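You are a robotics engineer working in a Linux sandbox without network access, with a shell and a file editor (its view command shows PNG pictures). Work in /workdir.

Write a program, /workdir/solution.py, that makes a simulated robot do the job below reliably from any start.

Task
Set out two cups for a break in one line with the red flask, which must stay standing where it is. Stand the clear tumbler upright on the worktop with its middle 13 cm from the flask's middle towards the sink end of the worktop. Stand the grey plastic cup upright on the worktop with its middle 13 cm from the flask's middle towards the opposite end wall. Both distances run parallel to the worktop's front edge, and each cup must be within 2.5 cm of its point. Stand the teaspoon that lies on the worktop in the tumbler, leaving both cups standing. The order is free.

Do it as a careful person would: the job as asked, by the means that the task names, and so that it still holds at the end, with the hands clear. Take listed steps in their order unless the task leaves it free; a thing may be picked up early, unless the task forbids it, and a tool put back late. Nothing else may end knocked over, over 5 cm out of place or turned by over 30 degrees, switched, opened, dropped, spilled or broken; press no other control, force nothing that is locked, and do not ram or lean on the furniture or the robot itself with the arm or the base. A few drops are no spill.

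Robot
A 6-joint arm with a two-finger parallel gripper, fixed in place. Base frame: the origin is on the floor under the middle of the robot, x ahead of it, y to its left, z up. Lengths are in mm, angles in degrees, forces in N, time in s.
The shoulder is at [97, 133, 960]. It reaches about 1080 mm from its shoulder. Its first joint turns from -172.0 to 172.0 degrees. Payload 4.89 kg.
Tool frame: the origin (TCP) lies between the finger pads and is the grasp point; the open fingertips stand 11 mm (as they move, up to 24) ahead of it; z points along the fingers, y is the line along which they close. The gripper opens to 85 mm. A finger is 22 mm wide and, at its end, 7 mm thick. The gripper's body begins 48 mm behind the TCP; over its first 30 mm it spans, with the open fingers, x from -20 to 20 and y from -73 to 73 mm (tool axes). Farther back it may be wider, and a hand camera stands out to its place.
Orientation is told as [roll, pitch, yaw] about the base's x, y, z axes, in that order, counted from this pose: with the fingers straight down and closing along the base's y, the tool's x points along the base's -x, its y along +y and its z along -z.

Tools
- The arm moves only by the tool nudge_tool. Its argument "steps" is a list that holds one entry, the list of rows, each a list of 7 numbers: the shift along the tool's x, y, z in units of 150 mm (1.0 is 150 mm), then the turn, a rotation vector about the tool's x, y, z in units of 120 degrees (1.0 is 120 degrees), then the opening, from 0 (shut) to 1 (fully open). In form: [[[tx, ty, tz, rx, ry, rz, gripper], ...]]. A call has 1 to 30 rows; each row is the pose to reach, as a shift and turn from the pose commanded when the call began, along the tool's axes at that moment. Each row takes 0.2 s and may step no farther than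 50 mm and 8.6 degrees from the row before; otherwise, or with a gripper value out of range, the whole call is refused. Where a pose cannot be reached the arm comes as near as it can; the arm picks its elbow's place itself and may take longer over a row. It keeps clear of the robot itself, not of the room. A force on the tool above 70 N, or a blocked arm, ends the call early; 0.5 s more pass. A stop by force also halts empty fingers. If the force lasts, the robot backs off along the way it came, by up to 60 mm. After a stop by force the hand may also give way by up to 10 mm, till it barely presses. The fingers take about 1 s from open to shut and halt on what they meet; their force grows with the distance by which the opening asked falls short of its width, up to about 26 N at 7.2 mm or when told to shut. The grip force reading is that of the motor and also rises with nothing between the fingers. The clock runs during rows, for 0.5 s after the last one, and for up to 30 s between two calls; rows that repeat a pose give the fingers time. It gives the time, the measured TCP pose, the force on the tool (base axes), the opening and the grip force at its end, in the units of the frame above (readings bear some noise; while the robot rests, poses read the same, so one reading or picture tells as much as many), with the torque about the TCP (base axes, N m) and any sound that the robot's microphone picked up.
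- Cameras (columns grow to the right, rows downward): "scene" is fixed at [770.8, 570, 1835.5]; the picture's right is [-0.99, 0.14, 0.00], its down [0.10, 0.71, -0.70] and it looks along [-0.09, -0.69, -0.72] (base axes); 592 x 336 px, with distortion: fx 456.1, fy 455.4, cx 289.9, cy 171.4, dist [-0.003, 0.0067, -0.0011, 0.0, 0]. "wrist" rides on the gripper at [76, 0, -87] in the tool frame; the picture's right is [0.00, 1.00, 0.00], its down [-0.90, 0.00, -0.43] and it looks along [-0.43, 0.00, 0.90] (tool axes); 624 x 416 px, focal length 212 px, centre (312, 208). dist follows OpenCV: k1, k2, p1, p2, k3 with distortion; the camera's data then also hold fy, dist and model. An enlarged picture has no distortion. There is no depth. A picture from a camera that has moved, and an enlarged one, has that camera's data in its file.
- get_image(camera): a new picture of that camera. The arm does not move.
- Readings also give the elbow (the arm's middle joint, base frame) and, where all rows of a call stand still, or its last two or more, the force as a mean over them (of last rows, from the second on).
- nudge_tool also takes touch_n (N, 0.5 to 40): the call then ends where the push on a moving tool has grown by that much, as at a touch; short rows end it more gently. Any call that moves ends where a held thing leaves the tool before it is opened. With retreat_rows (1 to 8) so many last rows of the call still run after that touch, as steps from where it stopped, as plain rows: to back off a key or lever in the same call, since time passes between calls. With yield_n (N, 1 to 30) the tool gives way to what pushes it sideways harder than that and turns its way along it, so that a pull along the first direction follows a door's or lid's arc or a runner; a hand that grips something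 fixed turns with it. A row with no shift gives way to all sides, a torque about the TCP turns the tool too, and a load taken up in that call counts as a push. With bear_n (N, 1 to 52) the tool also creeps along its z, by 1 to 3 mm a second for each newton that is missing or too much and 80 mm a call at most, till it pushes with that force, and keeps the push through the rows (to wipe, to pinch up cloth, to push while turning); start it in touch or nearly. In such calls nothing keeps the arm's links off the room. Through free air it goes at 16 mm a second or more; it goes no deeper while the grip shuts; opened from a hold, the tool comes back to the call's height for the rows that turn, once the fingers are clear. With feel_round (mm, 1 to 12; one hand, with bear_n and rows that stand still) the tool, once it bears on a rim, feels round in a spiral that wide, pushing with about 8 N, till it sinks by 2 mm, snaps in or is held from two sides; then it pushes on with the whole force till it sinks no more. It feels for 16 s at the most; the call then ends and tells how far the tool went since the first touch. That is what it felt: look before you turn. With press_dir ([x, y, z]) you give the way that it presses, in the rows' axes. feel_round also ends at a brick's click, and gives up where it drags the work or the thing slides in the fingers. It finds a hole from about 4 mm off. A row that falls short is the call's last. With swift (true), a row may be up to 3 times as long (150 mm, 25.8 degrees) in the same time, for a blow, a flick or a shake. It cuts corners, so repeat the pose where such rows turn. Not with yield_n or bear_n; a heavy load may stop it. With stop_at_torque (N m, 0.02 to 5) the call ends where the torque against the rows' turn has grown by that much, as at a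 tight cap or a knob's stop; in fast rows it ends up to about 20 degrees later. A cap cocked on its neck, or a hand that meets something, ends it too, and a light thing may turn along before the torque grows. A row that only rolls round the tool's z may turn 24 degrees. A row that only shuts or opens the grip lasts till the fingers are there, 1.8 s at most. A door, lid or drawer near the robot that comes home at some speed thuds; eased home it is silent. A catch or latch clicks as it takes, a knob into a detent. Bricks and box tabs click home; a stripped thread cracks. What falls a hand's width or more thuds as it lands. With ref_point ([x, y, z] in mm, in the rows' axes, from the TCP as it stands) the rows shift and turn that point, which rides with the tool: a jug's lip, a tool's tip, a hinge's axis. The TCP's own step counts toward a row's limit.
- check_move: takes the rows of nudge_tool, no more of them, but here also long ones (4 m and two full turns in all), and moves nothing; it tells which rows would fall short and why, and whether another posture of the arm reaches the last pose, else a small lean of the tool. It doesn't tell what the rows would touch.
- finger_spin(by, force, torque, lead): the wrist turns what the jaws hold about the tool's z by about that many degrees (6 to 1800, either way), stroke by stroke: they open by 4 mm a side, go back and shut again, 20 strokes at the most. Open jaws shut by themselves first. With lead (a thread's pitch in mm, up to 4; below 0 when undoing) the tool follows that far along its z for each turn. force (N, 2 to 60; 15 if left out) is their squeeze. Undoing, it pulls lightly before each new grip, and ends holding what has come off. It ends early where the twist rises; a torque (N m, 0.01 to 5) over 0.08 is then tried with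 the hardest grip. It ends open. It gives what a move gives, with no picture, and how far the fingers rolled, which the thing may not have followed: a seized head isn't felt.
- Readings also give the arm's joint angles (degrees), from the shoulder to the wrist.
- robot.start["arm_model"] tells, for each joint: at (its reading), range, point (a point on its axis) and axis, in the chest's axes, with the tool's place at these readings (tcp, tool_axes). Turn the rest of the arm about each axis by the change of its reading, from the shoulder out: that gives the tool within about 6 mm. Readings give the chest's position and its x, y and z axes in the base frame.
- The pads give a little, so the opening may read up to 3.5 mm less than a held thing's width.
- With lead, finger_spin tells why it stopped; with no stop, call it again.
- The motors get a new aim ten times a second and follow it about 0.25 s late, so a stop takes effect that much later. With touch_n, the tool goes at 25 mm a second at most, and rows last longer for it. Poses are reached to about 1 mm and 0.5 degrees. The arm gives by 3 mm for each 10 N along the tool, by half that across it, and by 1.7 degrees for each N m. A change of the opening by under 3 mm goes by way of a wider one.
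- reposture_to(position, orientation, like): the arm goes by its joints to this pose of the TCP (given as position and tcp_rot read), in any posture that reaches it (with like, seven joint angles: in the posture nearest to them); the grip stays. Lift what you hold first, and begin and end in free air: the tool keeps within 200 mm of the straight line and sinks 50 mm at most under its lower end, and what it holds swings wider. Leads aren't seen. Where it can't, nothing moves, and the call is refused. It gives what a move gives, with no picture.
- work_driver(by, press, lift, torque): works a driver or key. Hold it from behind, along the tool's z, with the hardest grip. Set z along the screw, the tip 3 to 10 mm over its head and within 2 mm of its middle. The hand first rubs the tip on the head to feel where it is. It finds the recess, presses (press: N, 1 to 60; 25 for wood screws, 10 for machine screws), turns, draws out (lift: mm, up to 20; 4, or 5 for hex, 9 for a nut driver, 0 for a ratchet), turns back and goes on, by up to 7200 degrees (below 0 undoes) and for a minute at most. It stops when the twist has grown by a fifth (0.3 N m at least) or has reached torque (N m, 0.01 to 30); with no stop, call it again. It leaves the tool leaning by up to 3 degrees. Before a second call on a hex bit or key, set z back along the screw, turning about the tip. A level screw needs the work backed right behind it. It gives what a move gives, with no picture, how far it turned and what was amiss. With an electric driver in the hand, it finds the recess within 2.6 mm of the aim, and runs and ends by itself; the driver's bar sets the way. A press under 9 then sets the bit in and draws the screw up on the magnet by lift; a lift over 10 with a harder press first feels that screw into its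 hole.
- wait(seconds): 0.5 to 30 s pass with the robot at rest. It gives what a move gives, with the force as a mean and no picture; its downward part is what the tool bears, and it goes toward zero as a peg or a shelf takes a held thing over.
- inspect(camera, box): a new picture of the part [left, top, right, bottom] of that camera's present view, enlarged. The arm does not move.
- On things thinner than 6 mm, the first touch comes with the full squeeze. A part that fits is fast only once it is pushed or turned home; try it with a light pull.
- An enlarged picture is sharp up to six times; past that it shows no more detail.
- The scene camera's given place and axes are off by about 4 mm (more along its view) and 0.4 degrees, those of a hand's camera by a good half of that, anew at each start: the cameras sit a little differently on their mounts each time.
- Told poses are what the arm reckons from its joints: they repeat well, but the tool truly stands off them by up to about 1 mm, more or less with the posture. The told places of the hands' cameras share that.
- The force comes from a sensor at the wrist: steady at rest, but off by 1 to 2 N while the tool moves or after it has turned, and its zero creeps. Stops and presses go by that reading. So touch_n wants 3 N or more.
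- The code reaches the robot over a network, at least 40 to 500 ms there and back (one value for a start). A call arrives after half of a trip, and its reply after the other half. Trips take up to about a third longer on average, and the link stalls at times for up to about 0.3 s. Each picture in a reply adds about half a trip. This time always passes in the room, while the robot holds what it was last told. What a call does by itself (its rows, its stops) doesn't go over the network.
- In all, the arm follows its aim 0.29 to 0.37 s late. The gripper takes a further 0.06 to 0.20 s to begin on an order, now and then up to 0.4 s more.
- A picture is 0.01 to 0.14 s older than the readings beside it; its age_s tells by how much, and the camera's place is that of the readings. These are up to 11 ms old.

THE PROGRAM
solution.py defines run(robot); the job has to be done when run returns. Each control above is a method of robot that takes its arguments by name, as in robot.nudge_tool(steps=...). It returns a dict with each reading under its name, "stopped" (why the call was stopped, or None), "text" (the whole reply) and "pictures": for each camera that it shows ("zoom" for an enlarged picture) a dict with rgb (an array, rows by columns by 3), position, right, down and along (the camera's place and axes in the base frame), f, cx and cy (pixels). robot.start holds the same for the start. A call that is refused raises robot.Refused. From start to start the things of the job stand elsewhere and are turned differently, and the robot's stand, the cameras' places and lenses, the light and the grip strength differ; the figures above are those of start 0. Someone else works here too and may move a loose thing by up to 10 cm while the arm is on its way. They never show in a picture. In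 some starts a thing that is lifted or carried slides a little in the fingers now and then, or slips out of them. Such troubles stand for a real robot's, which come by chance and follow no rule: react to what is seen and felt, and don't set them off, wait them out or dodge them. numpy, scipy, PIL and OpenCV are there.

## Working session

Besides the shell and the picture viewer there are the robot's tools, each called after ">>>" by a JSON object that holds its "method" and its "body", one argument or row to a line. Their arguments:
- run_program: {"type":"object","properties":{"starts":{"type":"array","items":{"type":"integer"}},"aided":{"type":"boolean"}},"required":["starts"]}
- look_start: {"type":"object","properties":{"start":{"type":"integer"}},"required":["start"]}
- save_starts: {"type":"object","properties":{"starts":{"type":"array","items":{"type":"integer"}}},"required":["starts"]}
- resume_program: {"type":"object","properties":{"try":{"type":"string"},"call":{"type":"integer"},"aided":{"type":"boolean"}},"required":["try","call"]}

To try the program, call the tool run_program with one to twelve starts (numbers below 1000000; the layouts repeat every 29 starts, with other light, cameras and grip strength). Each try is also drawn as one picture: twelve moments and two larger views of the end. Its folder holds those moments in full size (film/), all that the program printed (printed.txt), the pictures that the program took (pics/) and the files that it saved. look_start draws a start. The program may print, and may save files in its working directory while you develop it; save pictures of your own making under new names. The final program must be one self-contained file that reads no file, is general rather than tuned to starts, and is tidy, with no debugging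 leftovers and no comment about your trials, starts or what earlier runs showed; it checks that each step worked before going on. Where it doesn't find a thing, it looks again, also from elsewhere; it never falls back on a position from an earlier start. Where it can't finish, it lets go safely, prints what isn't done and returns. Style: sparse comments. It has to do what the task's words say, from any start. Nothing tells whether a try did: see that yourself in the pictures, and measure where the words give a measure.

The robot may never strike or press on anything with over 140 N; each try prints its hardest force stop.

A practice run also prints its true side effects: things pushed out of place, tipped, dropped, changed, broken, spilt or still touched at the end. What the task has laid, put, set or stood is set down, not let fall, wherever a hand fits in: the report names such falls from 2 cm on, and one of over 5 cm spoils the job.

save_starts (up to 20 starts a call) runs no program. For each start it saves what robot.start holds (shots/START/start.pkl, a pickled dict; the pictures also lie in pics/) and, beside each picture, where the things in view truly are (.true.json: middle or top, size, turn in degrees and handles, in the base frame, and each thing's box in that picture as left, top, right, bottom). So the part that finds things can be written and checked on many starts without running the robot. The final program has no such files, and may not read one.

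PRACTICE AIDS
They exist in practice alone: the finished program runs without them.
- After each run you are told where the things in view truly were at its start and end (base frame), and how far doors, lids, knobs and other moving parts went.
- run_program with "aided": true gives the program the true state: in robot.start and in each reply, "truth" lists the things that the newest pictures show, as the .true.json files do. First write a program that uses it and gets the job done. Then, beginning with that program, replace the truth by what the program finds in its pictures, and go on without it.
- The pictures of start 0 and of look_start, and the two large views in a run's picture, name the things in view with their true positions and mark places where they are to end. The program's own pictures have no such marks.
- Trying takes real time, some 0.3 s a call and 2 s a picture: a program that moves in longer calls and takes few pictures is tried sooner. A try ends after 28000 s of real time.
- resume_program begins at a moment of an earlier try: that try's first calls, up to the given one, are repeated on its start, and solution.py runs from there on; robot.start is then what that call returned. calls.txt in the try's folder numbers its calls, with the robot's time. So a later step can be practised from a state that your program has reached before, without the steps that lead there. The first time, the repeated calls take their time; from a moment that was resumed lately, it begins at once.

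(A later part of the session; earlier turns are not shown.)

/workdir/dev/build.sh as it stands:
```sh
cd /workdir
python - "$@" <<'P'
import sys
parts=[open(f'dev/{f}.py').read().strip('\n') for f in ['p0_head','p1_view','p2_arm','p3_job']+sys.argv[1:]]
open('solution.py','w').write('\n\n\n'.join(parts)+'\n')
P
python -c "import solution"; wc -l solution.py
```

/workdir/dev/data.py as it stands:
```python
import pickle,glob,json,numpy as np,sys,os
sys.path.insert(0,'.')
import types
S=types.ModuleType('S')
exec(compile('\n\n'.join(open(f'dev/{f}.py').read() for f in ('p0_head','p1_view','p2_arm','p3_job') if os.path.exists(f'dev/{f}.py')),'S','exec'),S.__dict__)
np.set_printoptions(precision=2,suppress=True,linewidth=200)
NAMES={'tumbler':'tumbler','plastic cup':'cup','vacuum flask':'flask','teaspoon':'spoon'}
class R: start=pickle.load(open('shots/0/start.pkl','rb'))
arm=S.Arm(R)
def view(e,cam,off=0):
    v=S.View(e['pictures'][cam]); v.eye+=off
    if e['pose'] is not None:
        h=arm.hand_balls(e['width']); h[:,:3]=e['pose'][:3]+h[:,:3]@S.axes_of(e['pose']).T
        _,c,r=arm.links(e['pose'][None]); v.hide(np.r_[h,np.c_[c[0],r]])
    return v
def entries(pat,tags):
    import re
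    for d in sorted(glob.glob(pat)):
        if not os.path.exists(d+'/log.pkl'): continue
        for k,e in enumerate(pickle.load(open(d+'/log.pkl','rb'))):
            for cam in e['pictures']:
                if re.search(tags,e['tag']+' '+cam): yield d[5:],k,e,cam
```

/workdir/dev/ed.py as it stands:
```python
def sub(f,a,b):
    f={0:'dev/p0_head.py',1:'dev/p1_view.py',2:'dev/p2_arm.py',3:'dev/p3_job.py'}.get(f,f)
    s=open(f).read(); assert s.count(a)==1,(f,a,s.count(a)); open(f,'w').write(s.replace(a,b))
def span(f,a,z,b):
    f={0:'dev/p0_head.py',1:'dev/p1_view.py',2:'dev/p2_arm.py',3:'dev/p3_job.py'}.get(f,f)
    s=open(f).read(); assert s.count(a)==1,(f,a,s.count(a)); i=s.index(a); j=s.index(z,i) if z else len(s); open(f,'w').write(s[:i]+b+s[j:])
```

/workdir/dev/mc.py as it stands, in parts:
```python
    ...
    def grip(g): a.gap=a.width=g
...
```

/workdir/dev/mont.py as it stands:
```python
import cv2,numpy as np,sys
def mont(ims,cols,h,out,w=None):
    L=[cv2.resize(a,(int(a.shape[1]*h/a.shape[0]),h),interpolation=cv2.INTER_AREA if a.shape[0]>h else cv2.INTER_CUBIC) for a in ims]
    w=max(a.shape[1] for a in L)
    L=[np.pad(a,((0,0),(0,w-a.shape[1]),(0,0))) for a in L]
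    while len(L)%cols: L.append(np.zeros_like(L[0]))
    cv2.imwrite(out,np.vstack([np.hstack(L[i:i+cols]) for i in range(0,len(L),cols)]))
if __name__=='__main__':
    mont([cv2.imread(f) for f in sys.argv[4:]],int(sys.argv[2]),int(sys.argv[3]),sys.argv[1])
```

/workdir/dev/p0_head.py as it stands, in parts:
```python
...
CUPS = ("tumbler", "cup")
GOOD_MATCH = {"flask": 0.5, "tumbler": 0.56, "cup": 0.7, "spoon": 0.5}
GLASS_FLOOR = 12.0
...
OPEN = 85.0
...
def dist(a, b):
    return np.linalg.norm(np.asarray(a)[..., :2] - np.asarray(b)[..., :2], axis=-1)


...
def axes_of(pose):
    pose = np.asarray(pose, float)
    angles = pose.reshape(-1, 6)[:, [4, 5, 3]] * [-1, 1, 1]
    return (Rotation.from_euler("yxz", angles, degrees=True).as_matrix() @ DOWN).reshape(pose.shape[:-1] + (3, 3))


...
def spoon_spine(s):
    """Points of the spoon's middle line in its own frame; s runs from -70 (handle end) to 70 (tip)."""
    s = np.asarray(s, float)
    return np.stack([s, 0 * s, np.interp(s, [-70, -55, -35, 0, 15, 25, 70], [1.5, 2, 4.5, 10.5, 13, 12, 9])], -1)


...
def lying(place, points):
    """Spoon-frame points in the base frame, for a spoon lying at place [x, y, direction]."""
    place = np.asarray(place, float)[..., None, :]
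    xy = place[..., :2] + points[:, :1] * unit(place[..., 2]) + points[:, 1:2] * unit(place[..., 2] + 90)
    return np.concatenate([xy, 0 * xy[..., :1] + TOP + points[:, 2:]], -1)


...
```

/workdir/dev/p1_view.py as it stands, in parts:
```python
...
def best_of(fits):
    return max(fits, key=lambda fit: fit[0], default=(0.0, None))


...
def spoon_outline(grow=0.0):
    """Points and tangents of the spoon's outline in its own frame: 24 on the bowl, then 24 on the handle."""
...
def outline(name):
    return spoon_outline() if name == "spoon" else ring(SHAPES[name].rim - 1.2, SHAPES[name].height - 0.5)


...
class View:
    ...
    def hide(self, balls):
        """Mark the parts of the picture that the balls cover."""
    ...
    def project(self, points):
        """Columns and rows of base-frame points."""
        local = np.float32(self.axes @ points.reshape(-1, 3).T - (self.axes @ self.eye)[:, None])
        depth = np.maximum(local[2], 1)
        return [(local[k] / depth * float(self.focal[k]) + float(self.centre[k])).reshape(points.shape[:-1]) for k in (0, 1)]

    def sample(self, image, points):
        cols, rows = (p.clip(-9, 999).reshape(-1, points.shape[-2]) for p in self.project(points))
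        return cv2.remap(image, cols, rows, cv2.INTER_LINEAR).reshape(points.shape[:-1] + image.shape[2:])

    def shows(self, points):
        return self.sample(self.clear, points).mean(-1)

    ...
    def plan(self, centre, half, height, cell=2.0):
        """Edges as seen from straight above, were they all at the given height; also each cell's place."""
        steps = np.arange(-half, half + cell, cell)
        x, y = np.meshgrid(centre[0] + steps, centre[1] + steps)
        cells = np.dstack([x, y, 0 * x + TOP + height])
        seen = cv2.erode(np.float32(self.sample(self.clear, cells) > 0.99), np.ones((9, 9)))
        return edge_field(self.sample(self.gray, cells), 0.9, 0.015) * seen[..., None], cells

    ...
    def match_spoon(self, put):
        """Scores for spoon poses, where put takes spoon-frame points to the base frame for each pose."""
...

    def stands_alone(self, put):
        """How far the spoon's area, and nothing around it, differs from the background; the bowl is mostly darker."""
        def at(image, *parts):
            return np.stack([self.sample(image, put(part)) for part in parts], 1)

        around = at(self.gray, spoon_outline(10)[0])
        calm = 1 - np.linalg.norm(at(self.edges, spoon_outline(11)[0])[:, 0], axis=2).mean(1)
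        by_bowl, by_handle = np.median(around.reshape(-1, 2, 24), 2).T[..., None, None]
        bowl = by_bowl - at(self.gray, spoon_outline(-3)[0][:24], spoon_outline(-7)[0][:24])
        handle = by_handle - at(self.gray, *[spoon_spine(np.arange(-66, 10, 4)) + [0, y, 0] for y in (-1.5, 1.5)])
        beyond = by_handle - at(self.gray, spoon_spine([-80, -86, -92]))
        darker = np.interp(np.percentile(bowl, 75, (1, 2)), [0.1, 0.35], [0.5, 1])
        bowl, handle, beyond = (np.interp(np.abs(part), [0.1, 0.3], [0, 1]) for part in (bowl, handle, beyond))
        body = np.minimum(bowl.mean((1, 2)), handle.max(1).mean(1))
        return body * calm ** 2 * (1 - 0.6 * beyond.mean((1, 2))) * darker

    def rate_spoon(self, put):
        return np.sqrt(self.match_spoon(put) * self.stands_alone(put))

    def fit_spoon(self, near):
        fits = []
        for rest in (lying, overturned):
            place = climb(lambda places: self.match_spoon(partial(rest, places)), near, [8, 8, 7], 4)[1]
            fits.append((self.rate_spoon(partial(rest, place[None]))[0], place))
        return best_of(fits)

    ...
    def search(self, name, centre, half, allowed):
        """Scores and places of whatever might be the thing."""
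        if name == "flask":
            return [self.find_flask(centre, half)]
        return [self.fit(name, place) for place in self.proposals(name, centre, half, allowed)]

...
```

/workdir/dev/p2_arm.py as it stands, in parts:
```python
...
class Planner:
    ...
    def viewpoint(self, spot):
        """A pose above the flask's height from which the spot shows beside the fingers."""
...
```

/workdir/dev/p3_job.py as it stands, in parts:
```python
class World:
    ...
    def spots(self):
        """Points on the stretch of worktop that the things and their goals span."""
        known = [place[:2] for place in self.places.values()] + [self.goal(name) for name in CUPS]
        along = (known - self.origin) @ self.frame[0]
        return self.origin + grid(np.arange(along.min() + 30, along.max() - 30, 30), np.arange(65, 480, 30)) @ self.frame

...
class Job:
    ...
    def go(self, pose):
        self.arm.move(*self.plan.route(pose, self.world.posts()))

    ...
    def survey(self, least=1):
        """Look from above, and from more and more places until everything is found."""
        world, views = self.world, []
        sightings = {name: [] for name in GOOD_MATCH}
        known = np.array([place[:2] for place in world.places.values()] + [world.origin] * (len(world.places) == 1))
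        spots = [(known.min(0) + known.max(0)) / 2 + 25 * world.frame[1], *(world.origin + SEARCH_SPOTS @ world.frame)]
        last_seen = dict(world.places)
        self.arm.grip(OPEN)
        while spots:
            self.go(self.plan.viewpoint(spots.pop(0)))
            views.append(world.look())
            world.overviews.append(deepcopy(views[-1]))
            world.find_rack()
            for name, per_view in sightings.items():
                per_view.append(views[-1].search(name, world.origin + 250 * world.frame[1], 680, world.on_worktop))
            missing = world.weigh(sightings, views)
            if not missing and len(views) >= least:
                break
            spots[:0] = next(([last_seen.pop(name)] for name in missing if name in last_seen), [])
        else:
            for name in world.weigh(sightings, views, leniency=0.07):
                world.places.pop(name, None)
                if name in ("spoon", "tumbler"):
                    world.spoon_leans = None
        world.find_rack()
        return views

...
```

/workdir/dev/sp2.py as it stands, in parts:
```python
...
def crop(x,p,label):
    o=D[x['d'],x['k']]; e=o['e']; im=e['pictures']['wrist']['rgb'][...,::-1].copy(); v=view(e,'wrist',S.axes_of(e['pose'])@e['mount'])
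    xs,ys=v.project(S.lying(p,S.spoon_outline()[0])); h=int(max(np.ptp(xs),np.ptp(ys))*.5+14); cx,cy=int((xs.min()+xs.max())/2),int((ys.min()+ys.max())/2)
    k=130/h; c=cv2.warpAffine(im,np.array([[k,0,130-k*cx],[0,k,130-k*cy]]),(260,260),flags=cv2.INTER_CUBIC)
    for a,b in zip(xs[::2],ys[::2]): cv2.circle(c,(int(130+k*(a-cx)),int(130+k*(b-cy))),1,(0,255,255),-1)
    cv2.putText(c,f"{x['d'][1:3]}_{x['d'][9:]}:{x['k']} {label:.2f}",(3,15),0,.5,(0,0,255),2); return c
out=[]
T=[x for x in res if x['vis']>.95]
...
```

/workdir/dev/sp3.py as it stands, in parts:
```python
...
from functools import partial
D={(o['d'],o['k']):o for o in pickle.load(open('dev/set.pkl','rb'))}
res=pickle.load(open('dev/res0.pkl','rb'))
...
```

View /workdir/dev/a.png

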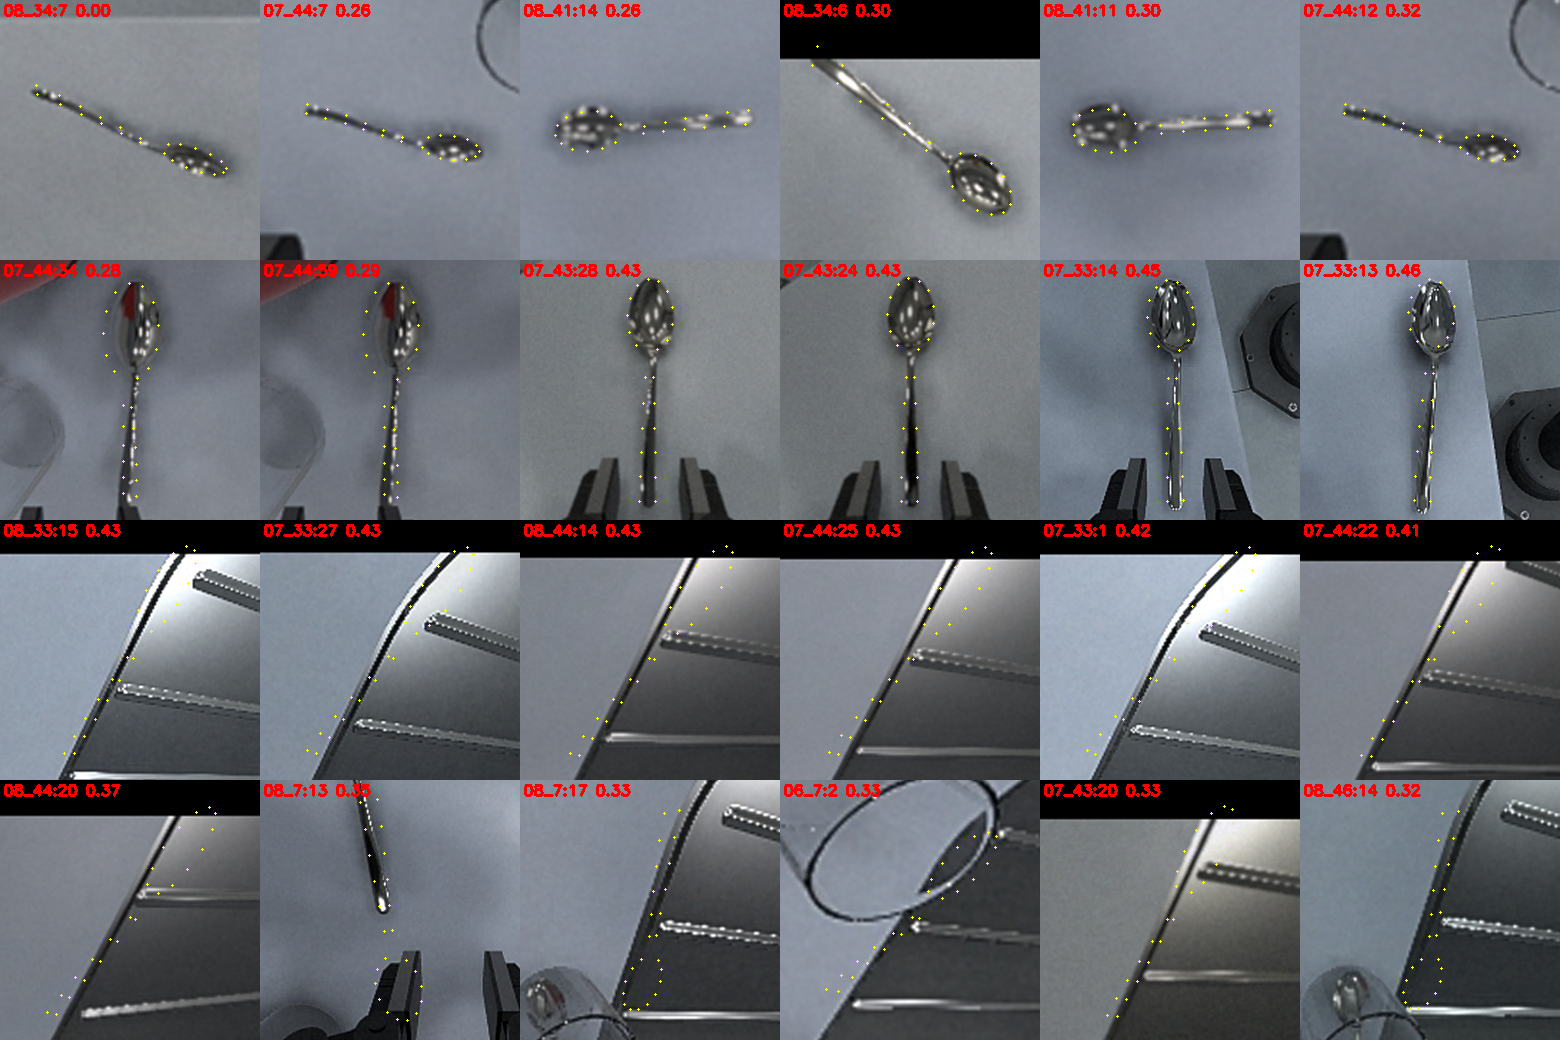

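```bash
cd /workdir && export OMP_NUM_THREADS=1 OPENBLAS_NUM_THREADS=1 && PYTHONPATH=dev python - <<'E'
from ed import *
span(1,"    def stands_alone(self, put):","    def fit_spoon",'''    def stands_alone(self, put):
        """How far the spoon's area, and nothing around it, differs from the background; the bowl is mostly darker."""
        around = spoon_outline(10)[0]
        bare = np.median(self.sample(self.gray, put(around)), 1)[:, None]

        def shade(points):
            return bare - self.sample(self.gray, put(points))

        def differs(points, least=0.1):
            return np.interp(np.abs(shade(points)), [least, least + 0.2], [0, 1])

        bowl = np.concatenate([spoon_outline(grow)[0][:24] for grow in (-3, -7)])
        handle = np.maximum(*[differs(spoon_spine(np.arange(-66, 10, 4)) + [0, y, 0]) for y in (-1, 1)])
        body = np.minimum(differs(bowl).mean(1), handle.mean(1)) - differs(around, 0.14).mean(1)
        ends = 1 - 0.6 * differs(spoon_spine([-80, -86, -92]), 0.14).mean(1)
        return body.clip(0) * ends * np.interp(np.percentile(shade(bowl), 75, 1), [0.1, 0.35], [0.35, 1])

    def rate_spoon(self, put):
        return self.match_spoon(put) ** 0.4 * self.stands_alone(put) ** 0.8

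''')
E
python dev/ev13.py && python dev/sp2.py dev/res.pkl
```

```text
survey 219 154 true [0.   0.43 0.58 0.62 0.68 0.75] direct [0.34 0.47 0.59 0.62] false [0.32 0.41 0.44 0.52] lost 1
  err sd [1.76 1.16 1.21] max [7.12 3.56 6.47]
  low [('008_start34', 7, 0.0), ('008_start34', 6, 0.32), ('008_start41', 11, 0.42), ('008_start41', 14, 0.43), ('008_start41', 22, 0.47), ('008_start41', 7, 0.55)]
  false [('006_start12', 21, 0.52), ('006_start12', 1, 0.49), ('006_start7', 1, 0.47), ('007_start43', 25, 0.46), ('007_start37', 4, 0.45), ('007_start43', 19, 0.44)]
close 94 91 true [0.   0.3  0.31 0.34 0.62 0.7 ] direct [0.21 0.31 0.31 0.33] false [0.   0.21 0.28 0.44] lost 0
  err sd [3.37 1.16 1.24] max [6.89 3.07 4.18]
  low [('006_start12', 9, 0.0), ('007_start44', 41, 0.3), ('007_start44', 34, 0.3), ('007_start44', 56, 0.31), ('007_start44', 44, 0.31), ('007_start44', 53, 0.31)]
  false [('008_start7', 13, 0.44), ('007_start34', 22, 0.31), ('006_start12', 8, 0.28), ('007_start44', 24, 0.27), ('007_start34', 21, 0.27), ('007_start43', 28, 0.27)]
326.0718615055084
```

View /workdir/dev/a.png

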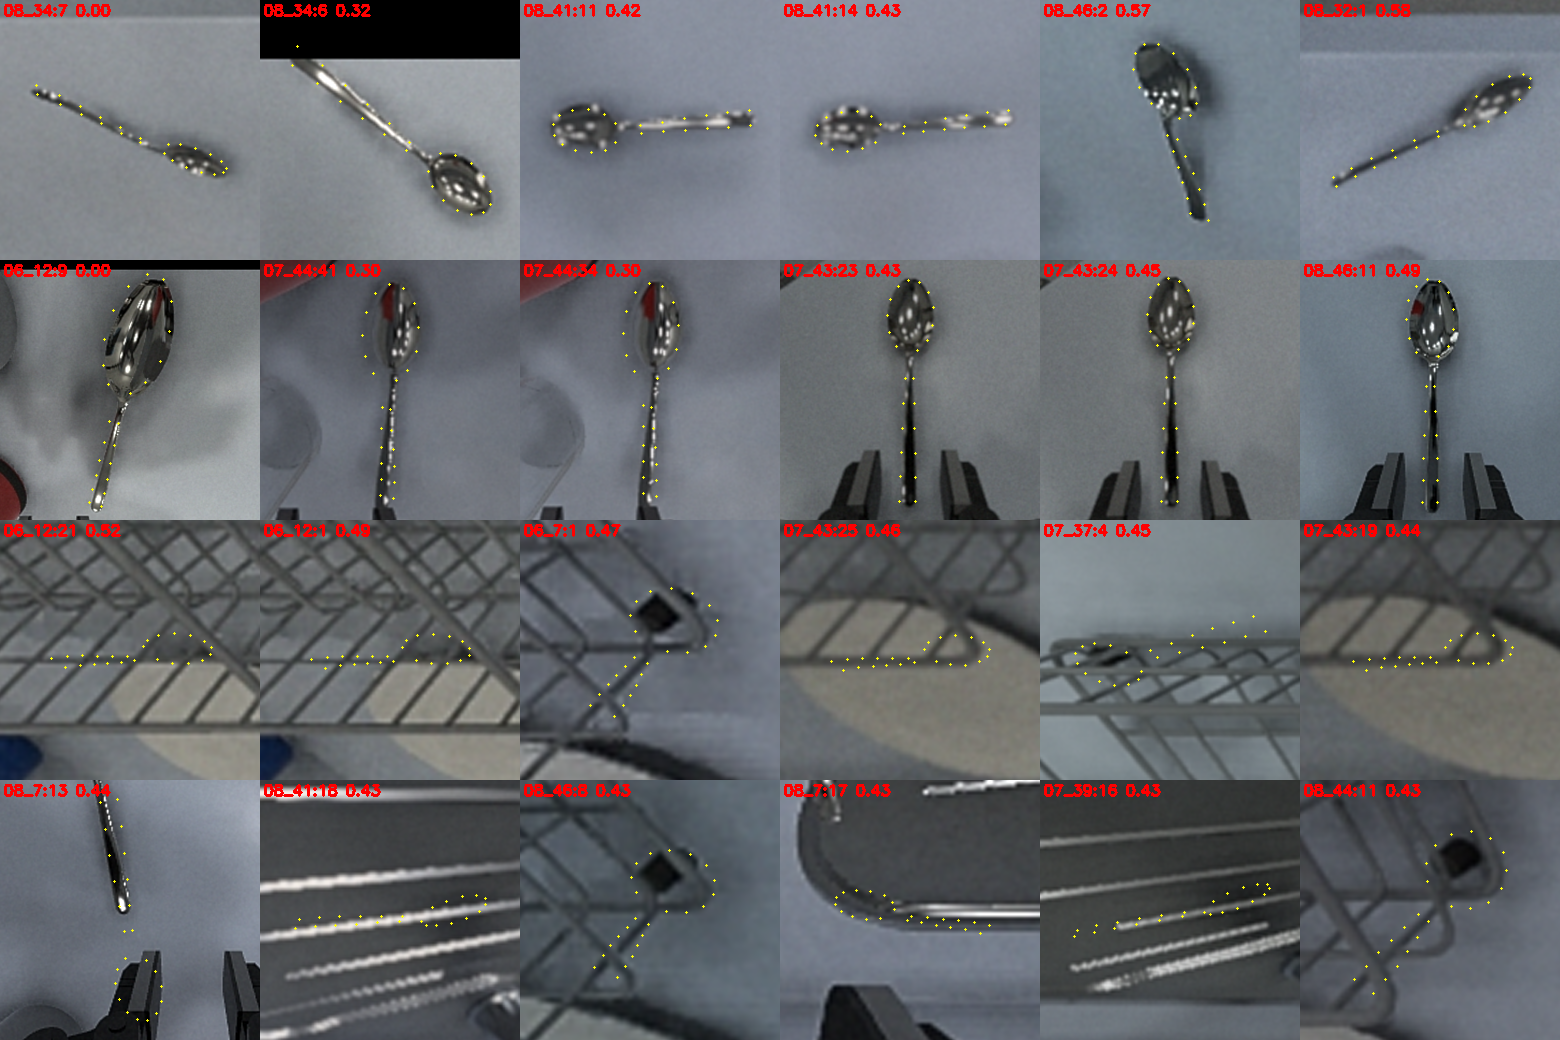

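```bash
cd /workdir && export OMP_NUM_THREADS=1 OPENBLAS_NUM_THREADS=1 && PYTHONPATH=dev python - <<'E'
from ed import *
span(1,"    def stands_alone(self, put):","    def rate_spoon",'''    def stands_alone(self, put):
        """How far the spoon's area, and nothing around it, differs from the background; the bowl is mostly darker."""
        def shade(points, bare):
            return bare - self.sample(self.gray, put(points))

        def differs(shades, least=0.1):
            return np.interp(np.abs(shades), [least, least + 0.2], [0, 1])

        around, beyond = spoon_outline(10)[0], spoon_spine([-80, -86, -92])
        by_bowl, by_handle = np.median(self.sample(self.gray, put(around)).reshape(-1, 2, 24), 2).T[..., None]
        bowl = shade(np.concatenate([spoon_outline(grow)[0][:24] for grow in (-3, -7)]), by_bowl)
        handle = [shade(spoon_spine(np.arange(-66, 10, 4)) + [0, y, 0], by_handle) for y in (-1, 1)]
        bare = np.repeat(np.c_[by_bowl, by_handle], [24, 27], 1)
        clutter = differs(shade(np.r_[around, beyond], bare), 0.13) * self.sample(self.clear, put(np.r_[around, beyond]))
        body = np.minimum(differs(bowl).mean(1) * self.shows(put(around[:24])) ** 0.5, differs(handle).max(0).mean(1))
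        darker = np.interp(np.percentile(bowl, 75, 1), [0.1, 0.35], [0.35, 1])
        return (body - clutter[:, :48].mean(1)).clip(0) * (1 - 0.6 * clutter[:, 48:].mean(1)) * darker

''')
E
python dev/ev13.py && python dev/sp2.py dev/res.pkl; grep "LOOK 7" runs/008_start34/trace.txt
```

```text
survey 219 154 true [0.   0.51 0.6  0.61 0.68 0.75] direct [0.42 0.56 0.6  0.62] false [0.32 0.4  0.45 0.5 ] lost 0
  err sd [1.72 1.17 1.27] max [6.06 3.56 7.23]
  low [('008_start34', 7, 0.0), ('008_start41', 14, 0.42), ('008_start41', 11, 0.49), ('008_start41', 22, 0.51), ('008_start46', 2, 0.58), ('008_start32', 1, 0.58)]
  false [('007_start44', 17, 0.5), ('008_start34', 1, 0.49), ('006_start12', 16, 0.47), ('007_start39', 3, 0.46), ('008_start41', 18, 0.45), ('007_start43', 25, 0.45)]
close 94 91 true [0.49 0.51 0.53 0.56 0.62 0.72] direct [0.49 0.53 0.56 0.58] false [0.09 0.28 0.34 0.38] lost 0
  err sd [3.08 1.16 1.23] max [7.11 3.07 3.71]
  low [('007_start44', 37, 0.49), ('006_start12', 9, 0.49), ('007_start44', 34, 0.52), ('007_start44', 59, 0.52), ('007_start44', 41, 0.52), ('007_start43', 28, 0.53)]
  false [('008_start7', 13, 0.38), ('006_start12', 9, 0.36), ('007_start44', 47, 0.34), ('007_start44', 49, 0.32), ('007_start44', 52, 0.3), ('007_start35', 15, 0.3)]
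272.49404859542847
LOOK 7 survey<f {'tumbler': [827, 57, 896, 85, 0], 'cup': [773, -729, 900, 28, 0], 'spoon': [554, -266, 857, 12, 0], 'flask': [859, -634, 976, -135, 0]}
```

View /workdir/dev/a.png

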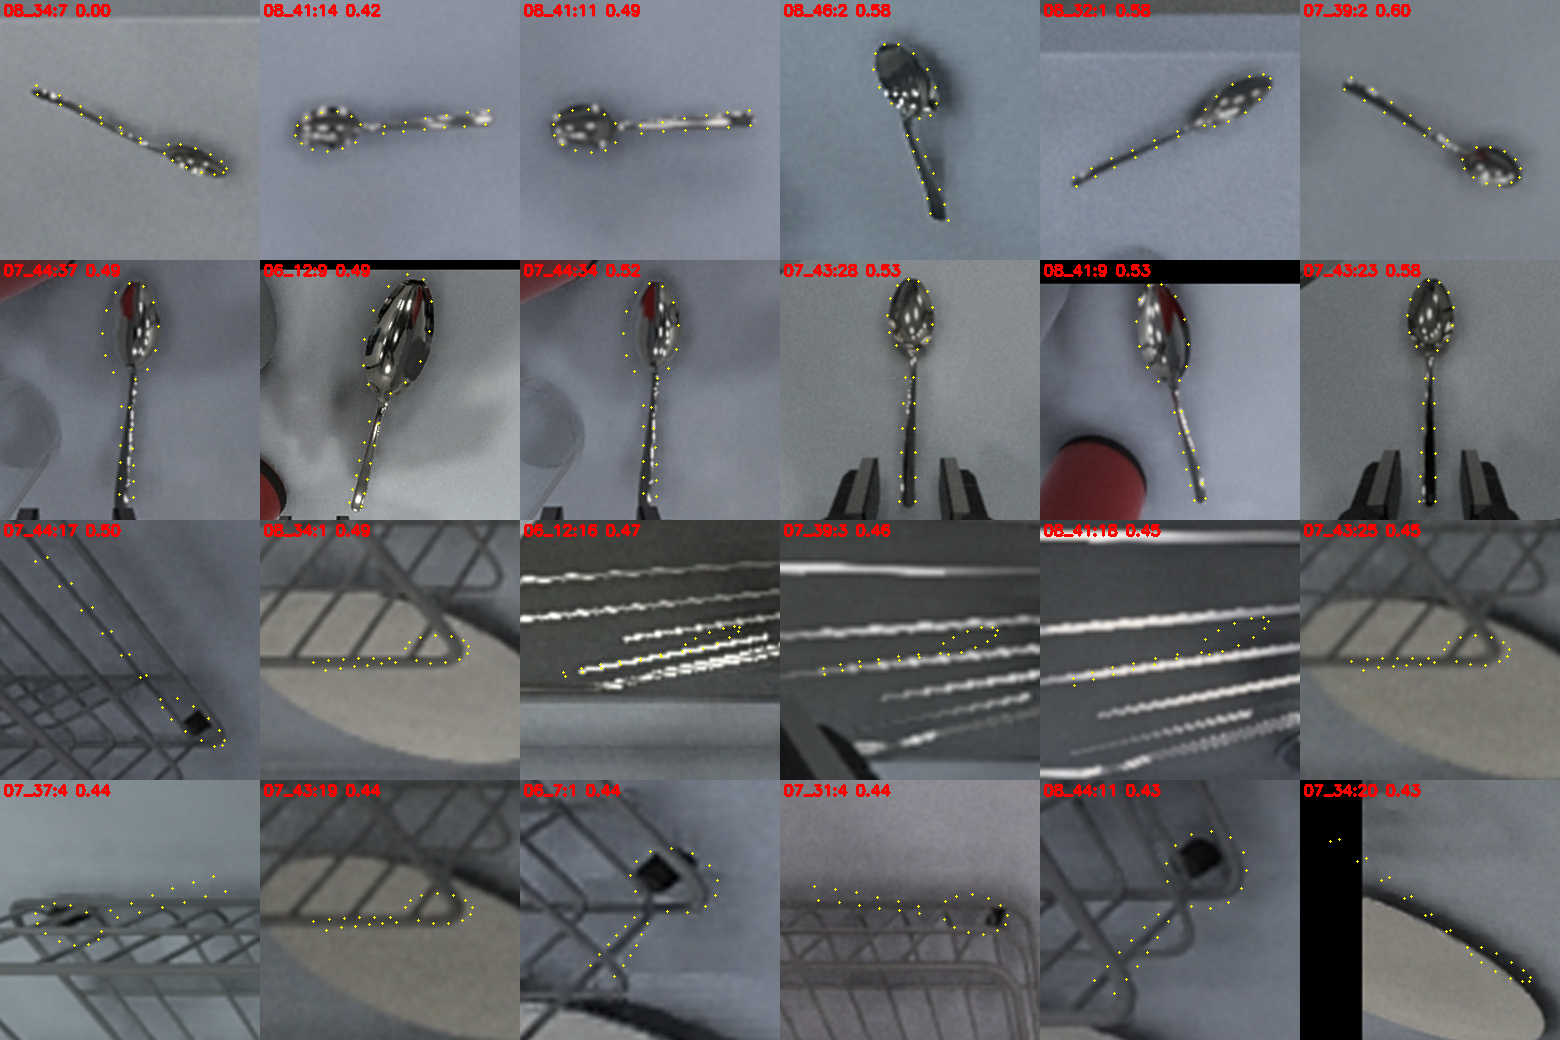

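```bash
cd /workdir && export OMP_NUM_THREADS=1 OPENBLAS_NUM_THREADS=1 && PYTHONPATH=dev python - <<'E'
from ed import *
sub(3,'''        self.arm.grip(OPEN)
        while spots:
            self.go(self.plan.viewpoint(spots.pop(0)))
''','''        while spots:
            self.go(self.plan.viewpoint(spots.pop(0)))
            self.arm.grip(OPEN)
''')
E
cat > dev/ev14.py <<'E'
from data import *
import time,cv2
from mont import mont
D=pickle.load(open('dev/set.pkl','rb')); out=[]
def crop(x,n,p,label):
    e=x['e']; im=e['pictures']['wrist']['rgb'][...,::-1].copy(); v=view(e,'wrist',S.axes_of(e['pose'])@e['mount'])
    xs,ys=v.project(S.lying([*p,0],S.outline(n)[0])); h=int(max(np.ptp(xs),np.ptp(ys))*.8+14); cx,cy=int((xs.min()+xs.max())/2),int((ys.min()+ys.max())/2)
    k=130/h; c=cv2.warpAffine(im,np.array([[k,0,130-k*cx],[0,k,130-k*cy]]),(260,260),flags=cv2.INTER_CUBIC)
    for a,b in zip(xs[::3],ys[::3]): cv2.circle(c,(int(130+k*(a-cx)),int(130+k*(b-cy))),1,(0,255,255),-1)
    cv2.putText(c,f"{x['d'][1:3]}_{x['d'][9:]}:{x['k']} {label:.2f}",(3,15),0,.5,(0,0,255),2); return c
def uniq(L,n):
    seen=[];o=[]
    for x in L:
        if x['d'] not in seen: seen.append(x['d']); o.append(x)
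    return o[:n]
for n in sys.argv[1:]:
    res=[]
    for o in D:
        e=o['e']
        if not e['tag'].startswith('survey') or n not in e['raw']: continue
        v=view(e,'wrist',S.axes_of(e['pose'])@e['mount']); F,org=e['frame']; tr=np.array(e['raw'][n]['centre'][:2])
        ok=lambda c:(abs((c[...,:2]-org)@F[1]-325)<325)&(S.dist(c,arm.base)<1200)
        f=v.search(n,org+250*F[1],680,ok)
        a,p=S.best_of([(s,p) for s,p in f if S.dist(p,tr)<20]); b,q=S.best_of([(s,p) for s,p in f if S.dist(p,tr)>=20])
        v.hide(np.array([[*e['raw']['flask']['centre'][:2],z,36] for z in range(900,1085,15)]))
        res.append(dict(d=o['d'],k=o['k'],e=e,t=a,f=b,q=q,tr=tr,vis=v.shows(S.lying([*tr,0],S.outline(n)[0]))))
    T=[x for x in res if x['vis']>.9]
    print(n,len(res),len(T),'true',np.percentile([x['t'] for x in T],[0,2,5,10,25,50]),'false',np.percentile([x['f'] for x in res],[50,90,98,100]),'lost',sum(x['t']<x['f'] for x in T))
    out+=[crop(x,n,x['tr'],x['t']) for x in uniq(sorted(T,key=lambda x:x['t']),6)]
    out+=[crop(x,n,x['q'],x['f']) for x in uniq(sorted(res,key=lambda x:-x['f']),6)]
mont(out,6,260,'dev/a.png')
E
python dev/ev14.py tumbler cup
```

```text
tumbler 219 183 true [0.47 0.56 0.6  0.68 0.77 0.85] false [0.51 0.56 0.59 0.63] lost 4
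cup 219 183 true [0.79 0.83 0.89 0.92 0.95 0.96] false [0.37 0.45 0.56 0.68] lost 0
```

View /workdir/dev/a.png

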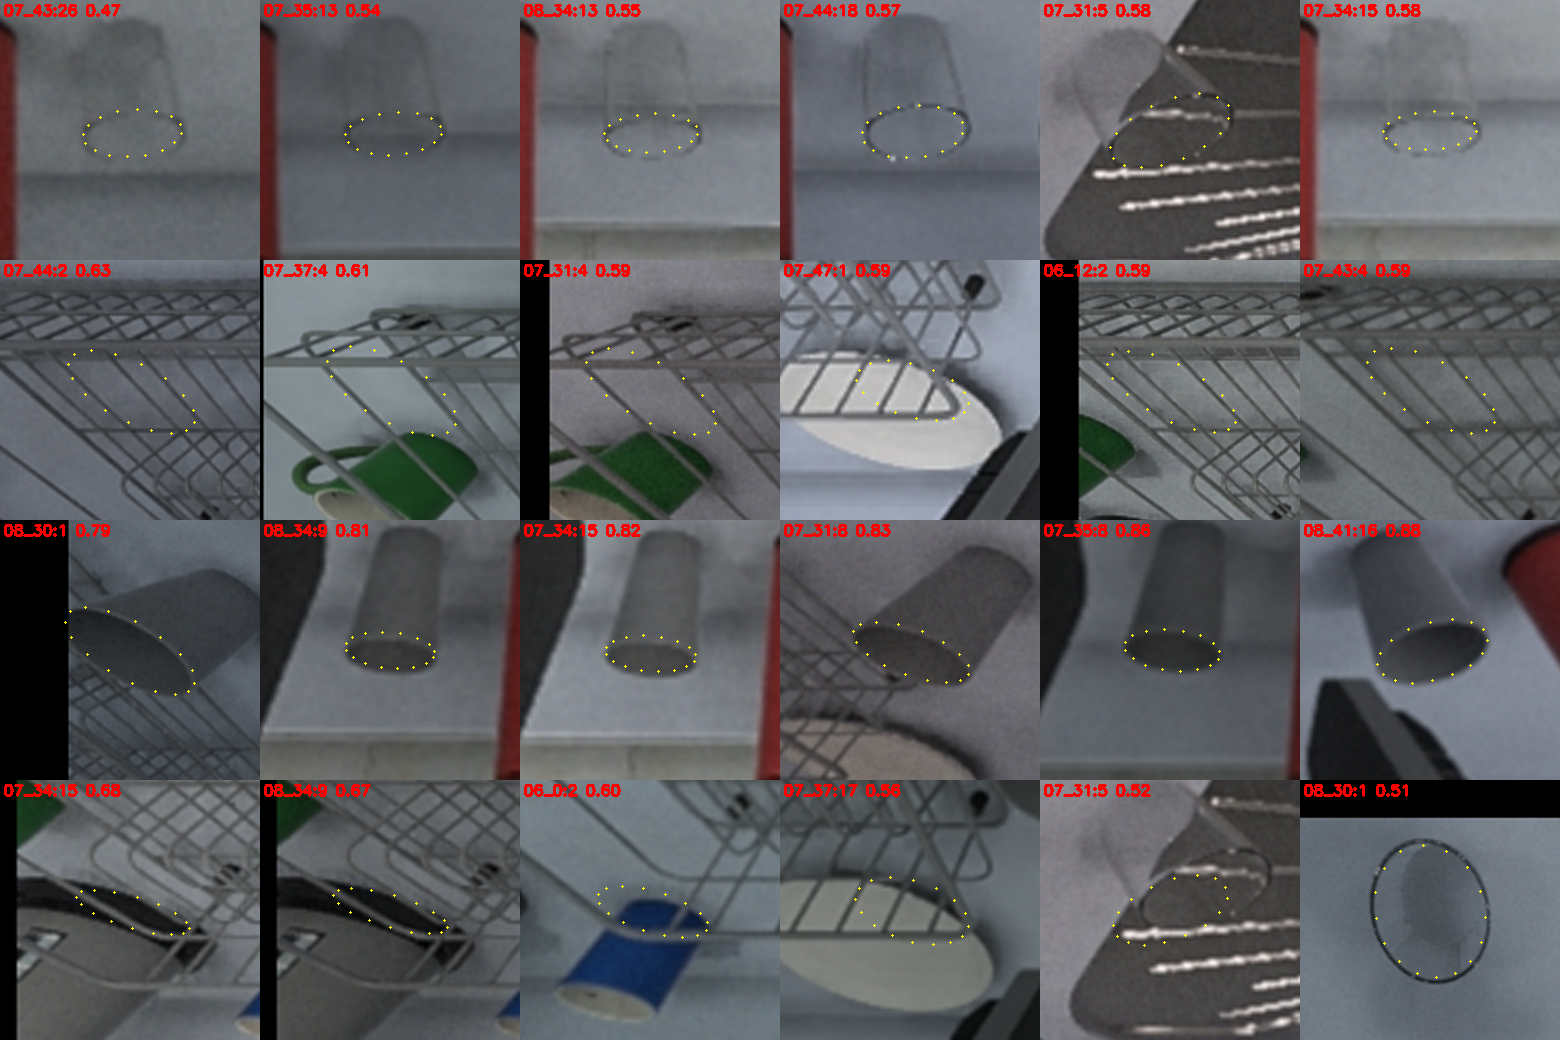

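```bash
cd /workdir && sed -i 's/"tumbler": 0.56/"tumbler": 0.58/' dev/p0_head.py && bash dev/build.sh logger
```

```text
1167 solution.py
```

>>> {"method": "run_program", "body": {
  "starts": [41,58,59,60,61,62,63,64,65,66,67,68],
  "aided": true
}}

```text
start 41: the program ran to its end; ended at 190 s after 83 calls; force stops 0; side effects: none; picture: runs/009_start41/film.png
truly, at the start (base frame, mm): tumbler middle [673.0, -224.0, 896.0], turned -158.0 degrees; plastic cup middle [466.0, -398.0, 900.0], turned -54.0 degrees; teaspoon middle [588.0, -416.0, 857.0], turned -130.0 degrees; vacuum flask middle [668.0, -440.0, 976.0], turned -135.0 degrees; flask cup middle [668.0, -440.0, 1082.0], turned -135.0 degrees
truly, at the end (base frame, mm): tumbler middle [762.0, -349.0, 896.0], turned -133.0 degrees; right worktop top [402.0, -783.0, 850.0], turned -135.0 degrees; plastic cup middle [577.0, -534.0, 900.0], turned -83.0 degrees; teaspoon middle [768.0, -361.0, 918.0], turned 135.0 degrees; vacuum flask middle [668.0, -440.0, 976.0], turned -135.0 degrees; flask cup middle [668.0, -440.0, 1082.0], turned -135.0 degrees
[2] move:cup [2] shift_spoon [2] move:tumbler [2] stand_spoon [1] None cpu 35

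start 58: the program ran to its end; ended at 134 s after 55 calls; force stops 0; side effects: none; picture: runs/009_start58/film.png
truly, at the start (base frame, mm): tumbler middle [871.0, -48.0, 896.0], turned -137.0 degrees; right worktop top [472.0, -713.0, 850.0], turned -135.0 degrees; plastic cup middle [643.0, -313.0, 900.0], turned -8.0 degrees; teaspoon middle [806.0, -231.0, 857.0], turned -6.0 degrees; vacuum flask middle [783.0, -419.0, 976.0], turned -135.0 degrees
truly, at the end (base frame, mm): tumbler middle [875.0, -331.0, 896.0], turned -130.0 degrees; right worktop top [472.0, -713.0, 850.0], turned -135.0 degrees; plastic cup middle [695.0, -512.0, 900.0], turned 29.0 degrees; teaspoon middle [883.0, -341.0, 917.0], turned 123.0 degrees; glass top [875.0, -331.0, 862.0], turned -130.0 degrees; vacuum flask middle [783.0, -419.0, 976.0], turned -135.0 degrees; flask cup middle [783.0, -419.0, 1082.0], turned -135.0 degrees
[2] move:cup [1] move:tumbler [1] stand_spoon [1] None cpu 21

start 59: the program ran to its end; ended at 437 s after 174 calls; force stops 0; side effects: none; picture: runs/009_start59/film.png
truly, at the start (base frame, mm): tumbler middle [688.0, -156.0, 896.0], turned 61.0 degrees; right worktop top [508.0, -748.0, 850.0], turned -135.0 degrees; plastic cup middle [493.0, -490.0, 900.0], turned 179.0 degrees; teaspoon middle [568.0, -329.0, 857.0], turned 96.0 degrees; glass top [688.0, -156.0, 862.0], turned 61.0 degrees; vacuum flask middle [951.0, -359.0, 976.0], turned -135.0 degrees
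truly, at the end (base frame, mm): tumbler middle [1044.0, -269.0, 896.0], turned 31.0 degrees; plastic cup middle [858.0, -452.0, 900.0], turned -115.0 degrees; teaspoon middle [1052.0, -279.0, 917.0], turned 132.0 degrees; vacuum flask middle [951.0, -359.0, 976.0], turned -135.0 degrees; flask cup middle [951.0, -359.0, 1082.0], turned -135.0 degrees
[2] move:cup [1] move:tumbler [1] move:tumbler [3] stand_spoon [3] stand_spoon [2] stand_spoon [10] shift_spoon [4] shift_spoon [2] stand_spoon [2] None cpu 83
1 x the tumbler is not where it was seen
1 x the fingers did not close on the spoon's handle
2 x the held thing slipped out of the fingers
1 x the spoon is not where it was seen

start 60: the program ran to its end; ended at 148 s after 65 calls; force stops 0; side effects: none; picture: runs/009_start60/film.png
truly, at the start (base frame, mm): tumbler middle [996.0, -128.0, 896.0], turned -14.0 degrees; right worktop top [508.0, -748.0, 850.0], turned -135.0 degrees; plastic cup middle [594.0, -537.0, 900.0], turned -130.0 degrees; teaspoon middle [717.0, -269.0, 857.0], turned -150.0 degrees; glass top [996.0, -128.0, 862.0], turned -14.0 degrees; vacuum flask middle [803.0, -637.0, 976.0], turned -135.0 degrees
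truly, at the end (base frame, mm): tumbler middle [896.0, -560.0, 896.0], turned -60.0 degrees; right worktop top [508.0, -748.0, 850.0], turned -135.0 degrees; plastic cup middle [713.0, -734.0, 900.0], turned -101.0 degrees; teaspoon middle [903.0, -571.0, 917.0], turned 120.0 degrees; glass top [896.0, -560.0, 862.0], turned -60.0 degrees; vacuum flask middle [803.0, -637.0, 976.0], turned -135.0 degrees; flask cup middle [803.0, -637.0, 1082.0], turned -135.0 degrees
[4] move:tumbler [2] move:cup [2] stand_spoon [1] None cpu 28

start 61: the program ran to its end; ended at 126 s after 54 calls; force stops 0; side effects: none; picture: runs/009_start61/film.png
truly, at the start (base frame, mm): tumbler middle [729.0, -230.0, 896.0], turned 66.0 degrees; right worktop top [402.0, -783.0, 850.0], turned -135.0 degrees; plastic cup middle [215.0, -520.0, 900.0], turned -122.0 degrees; teaspoon middle [613.0, -153.0, 857.0], turned 82.0 degrees; glass top [729.0, -230.0, 862.0], turned 66.0 degrees; vacuum flask middle [535.0, -430.0, 976.0], turned -135.0 degrees; flask cup middle [535.0, -430.0, 1082.0], turned -135.0 degrees
truly, at the end (base frame, mm): tumbler middle [627.0, -342.0, 896.0], turned 14.0 degrees; right worktop top [402.0, -783.0, 850.0], turned -135.0 degrees; plastic cup middle [440.0, -523.0, 900.0], turned -121.0 degrees; teaspoon middle [633.0, -353.0, 917.0], turned 120.0 degrees; vacuum flask middle [535.0, -430.0, 976.0], turned -135.0 degrees; flask cup middle [535.0, -430.0, 1082.0], turned -135.0 degrees
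[2] move:cup [1] move:tumbler [1] stand_spoon [1] None cpu 20

start 62: the program ran to its end; ended at 165 s after 65 calls; force stops 0; side effects: none; picture: runs/009_start62/film.png
truly, at the start (base frame, mm): tumbler middle [747.0, -240.0, 896.0], turned 105.0 degrees; right worktop top [437.0, -748.0, 850.0], turned -135.0 degrees; plastic cup middle [488.0, -540.0, 900.0], turned 149.0 degrees; teaspoon middle [591.0, -191.0, 857.0], turned -142.0 degrees; glass top [747.0, -240.0, 862.0], turned 105.0 degrees; vacuum flask middle [845.0, -360.0, 976.0], turned -135.0 degrees
truly, at the end (base frame, mm): tumbler middle [935.0, -267.0, 896.0], turned 68.0 degrees; right worktop top [437.0, -748.0, 850.0], turned -135.0 degrees; plastic cup middle [755.0, -454.0, 900.0], turned -150.0 degrees; teaspoon middle [942.0, -278.0, 917.0], turned 129.0 degrees; vacuum flask middle [845.0, -360.0, 976.0], turned -135.0 degrees; flask cup middle [845.0, -360.0, 1082.0], turned -135.0 degrees
[2] move:cup [2] move:tumbler [2] stand_spoon [1] None cpu 27

start 63: the program ran to its end; ended at 155 s after 63 calls; force stops 0; side effects: none; picture: runs/009_start63/film.png
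truly, at the start (base frame, mm): tumbler middle [827.0, 57.0, 896.0], turned 85.0 degrees; right worktop top [472.0, -713.0, 850.0], turned -135.0 degrees; plastic cup middle [557.0, -594.0, 900.0], turned -10.0 degrees; teaspoon middle [554.0, -266.0, 857.0], turned 12.0 degrees; vacuum flask middle [859.0, -634.0, 976.0], turned -135.0 degrees
truly, at the end (base frame, mm): tumbler middle [957.0, -547.0, 896.0], turned 32.0 degrees; right worktop top [472.0, -713.0, 850.0], turned -135.0 degrees; plastic cup middle [775.0, -736.0, 900.0], turned 28.0 degrees; teaspoon middle [965.0, -557.0, 917.0], turned 138.0 degrees; glass top [957.0, -547.0, 862.0], turned 32.0 degrees; vacuum flask middle [859.0, -634.0, 976.0], turned -135.0 degrees; flask cup middle [859.0, -634.0, 1082.0], turned -135.0 degrees
[2] move:cup [3] move:tumbler [3] stand_spoon [1] None cpu 25

start 64: the program ran to its end; ended at 166 s after 63 calls; force stops 0; side effects: none; picture: runs/009_start64/film.png
truly, at the start (base frame, mm): tumbler middle [677.0, 5.0, 896.0], turned -77.0 degrees; right worktop top [366.0, -536.0, 850.0], turned -135.0 degrees; plastic cup middle [561.0, -227.0, 900.0], turned 160.0 degrees; teaspoon middle [491.0, -81.0, 857.0], turned -91.0 degrees; glass top [677.0, 5.0, 862.0], turned -77.0 degrees; vacuum flask middle [750.0, -384.0, 976.0], turned -135.0 degrees; flask cup middle [750.0, -384.0, 1082.0], turned -135.0 degrees; dish rack middle [264.0, -500.0, 913.0], turned -135.0 degrees
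truly, at the end (base frame, mm): tumbler middle [845.0, -296.0, 896.0], turned -60.0 degrees; plastic cup middle [661.0, -481.0, 900.0], turned -159.0 degrees; teaspoon middle [851.0, -307.0, 917.0], turned 123.0 degrees; vacuum flask middle [750.0, -384.0, 976.0], turned -135.0 degrees; flask cup middle [750.0, -384.0, 1082.0], turned -135.0 degrees
[2] move:cup [3] move:tumbler [2] stand_spoon [1] None cpu 27

start 65: the program ran to its end; ended at 175 s after 68 calls; force stops 0; side effects: none; picture: runs/009_start65/film.png
truly, at the start (base frame, mm): tumbler middle [757.0, -127.0, 896.0], turned 127.0 degrees; right worktop top [402.0, -783.0, 850.0], turned -135.0 degrees; plastic cup middle [530.0, -230.0, 900.0], turned 120.0 degrees; teaspoon middle [647.0, -286.0, 857.0], turned 175.0 degrees; glass top [757.0, -127.0, 862.0], turned 127.0 degrees; vacuum flask middle [828.0, -303.0, 976.0], turned -135.0 degrees; dish rack middle [291.0, -755.0, 913.0], turned -135.0 degrees
truly, at the end (base frame, mm): tumbler middle [922.0, -215.0, 896.0], turned 75.0 degrees; plastic cup middle [737.0, -397.0, 900.0], turned 156.0 degrees; teaspoon middle [933.0, -221.0, 917.0], turned 154.0 degrees; glass top [922.0, -215.0, 862.0], turned 75.0 degrees; vacuum flask middle [828.0, -303.0, 976.0], turned -135.0 degrees; flask cup middle [828.0, -303.0, 1082.0], turned -135.0 degrees
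[5] move:cup [2] move:tumbler [2] stand_spoon [2] None cpu 36

start 66: the program ran to its end; ended at 125 s after 54 calls; force stops 0; side effects: none; picture: runs/009_start66/film.png
truly, at the start (base frame, mm): tumbler middle [876.0, -264.0, 896.0], turned -76.0 degrees; right worktop top [437.0, -748.0, 850.0], turned -135.0 degrees; plastic cup middle [388.0, -490.0, 900.0], turned -55.0 degrees; teaspoon middle [601.0, -269.0, 857.0], turned 86.0 degrees; glass top [876.0, -264.0, 862.0], turned -76.0 degrees; vacuum flask middle [559.0, -546.0, 976.0], turned -135.0 degrees; flask cup middle [559.0, -546.0, 1082.0], turned -135.0 degrees
truly, at the end (base frame, mm): tumbler middle [653.0, -459.0, 896.0], turned -138.0 degrees; right worktop top [437.0, -748.0, 850.0], turned -135.0 degrees; plastic cup middle [467.0, -642.0, 900.0], turned 27.0 degrees; teaspoon middle [659.0, -471.0, 917.0], turned 128.0 degrees; glass top [653.0, -459.0, 862.0], turned -138.0 degrees; vacuum flask middle [559.0, -546.0, 976.0], turned -135.0 degrees; flask cup middle [559.0, -546.0, 1082.0], turned -135.0 degrees
truly, parts that move: right top drawer slides from 0 (shut) to 400 (open) mm: 0 at the start, 0 to 0 on the way, 0 at the end
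[2] move:tumbler [1] move:cup [1] stand_spoon [1] None cpu 20

start 67: the program ran to its end; ended at 149 s after 62 calls; force stops 0; side effects: none; picture: runs/009_start67/film.png
truly, at the start (base frame, mm): tumbler middle [903.0, -34.0, 896.0], turned -35.0 degrees; plastic cup middle [612.0, -364.0, 900.0], turned 25.0 degrees; teaspoon middle [685.0, -74.0, 857.0], turned -38.0 degrees; glass top [903.0, -34.0, 862.0], turned -35.0 degrees; vacuum flask middle [761.0, -331.0, 976.0], turned -135.0 degrees; flask cup middle [761.0, -331.0, 1082.0], turned -135.0 degrees
truly, at the end (base frame, mm): tumbler middle [850.0, -236.0, 896.0], turned -32.0 degrees; right worktop top [472.0, -713.0, 850.0], turned -135.0 degrees; plastic cup middle [668.0, -424.0, 900.0], turned -15.0 degrees; teaspoon middle [860.0, -245.0, 918.0], turned 143.0 degrees; vacuum flask middle [761.0, -331.0, 976.0], turned -135.0 degrees; flask cup middle [761.0, -331.0, 1082.0], turned -135.0 degrees
[3] move:cup [2] move:tumbler [2] stand_spoon [1] None cpu 28

start 68: the program ran to its end; ended at 292 s after 115 calls; force stops 0; side effects: none; picture: runs/009_start68/film.png
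truly, at the start (base frame, mm): tumbler middle [721.0, -140.0, 896.0], turned -8.0 degrees; right worktop top [437.0, -748.0, 850.0], turned -135.0 degrees; plastic cup middle [443.0, -474.0, 900.0], turned -31.0 degrees; teaspoon middle [561.0, -399.0, 857.0], turned 15.0 degrees; vacuum flask middle [794.0, -456.0, 976.0], turned -135.0 degrees; flask cup middle [794.0, -456.0, 1082.0], turned -135.0 degrees
truly, at the end (base frame, mm): tumbler middle [888.0, -367.0, 896.0], turned -57.0 degrees; right worktop top [437.0, -748.0, 850.0], turned -135.0 degrees; plastic cup middle [704.0, -552.0, 900.0], turned 32.0 degrees; teaspoon middle [895.0, -380.0, 916.0], turned 128.0 degrees; glass top [888.0, -367.0, 862.0], turned -57.0 degrees; vacuum flask middle [794.0, -456.0, 976.0], turned -135.0 degrees; flask cup middle [794.0, -456.0, 1082.0], turned -135.0 degrees
[2] move:cup [2] move:tumbler [1] stand_spoon [1] stand_spoon [2] stand_spoon HEARD:thud [3] stand_spoon [1] None cpu 40
3 x the held thing slipped out of the fingers
```

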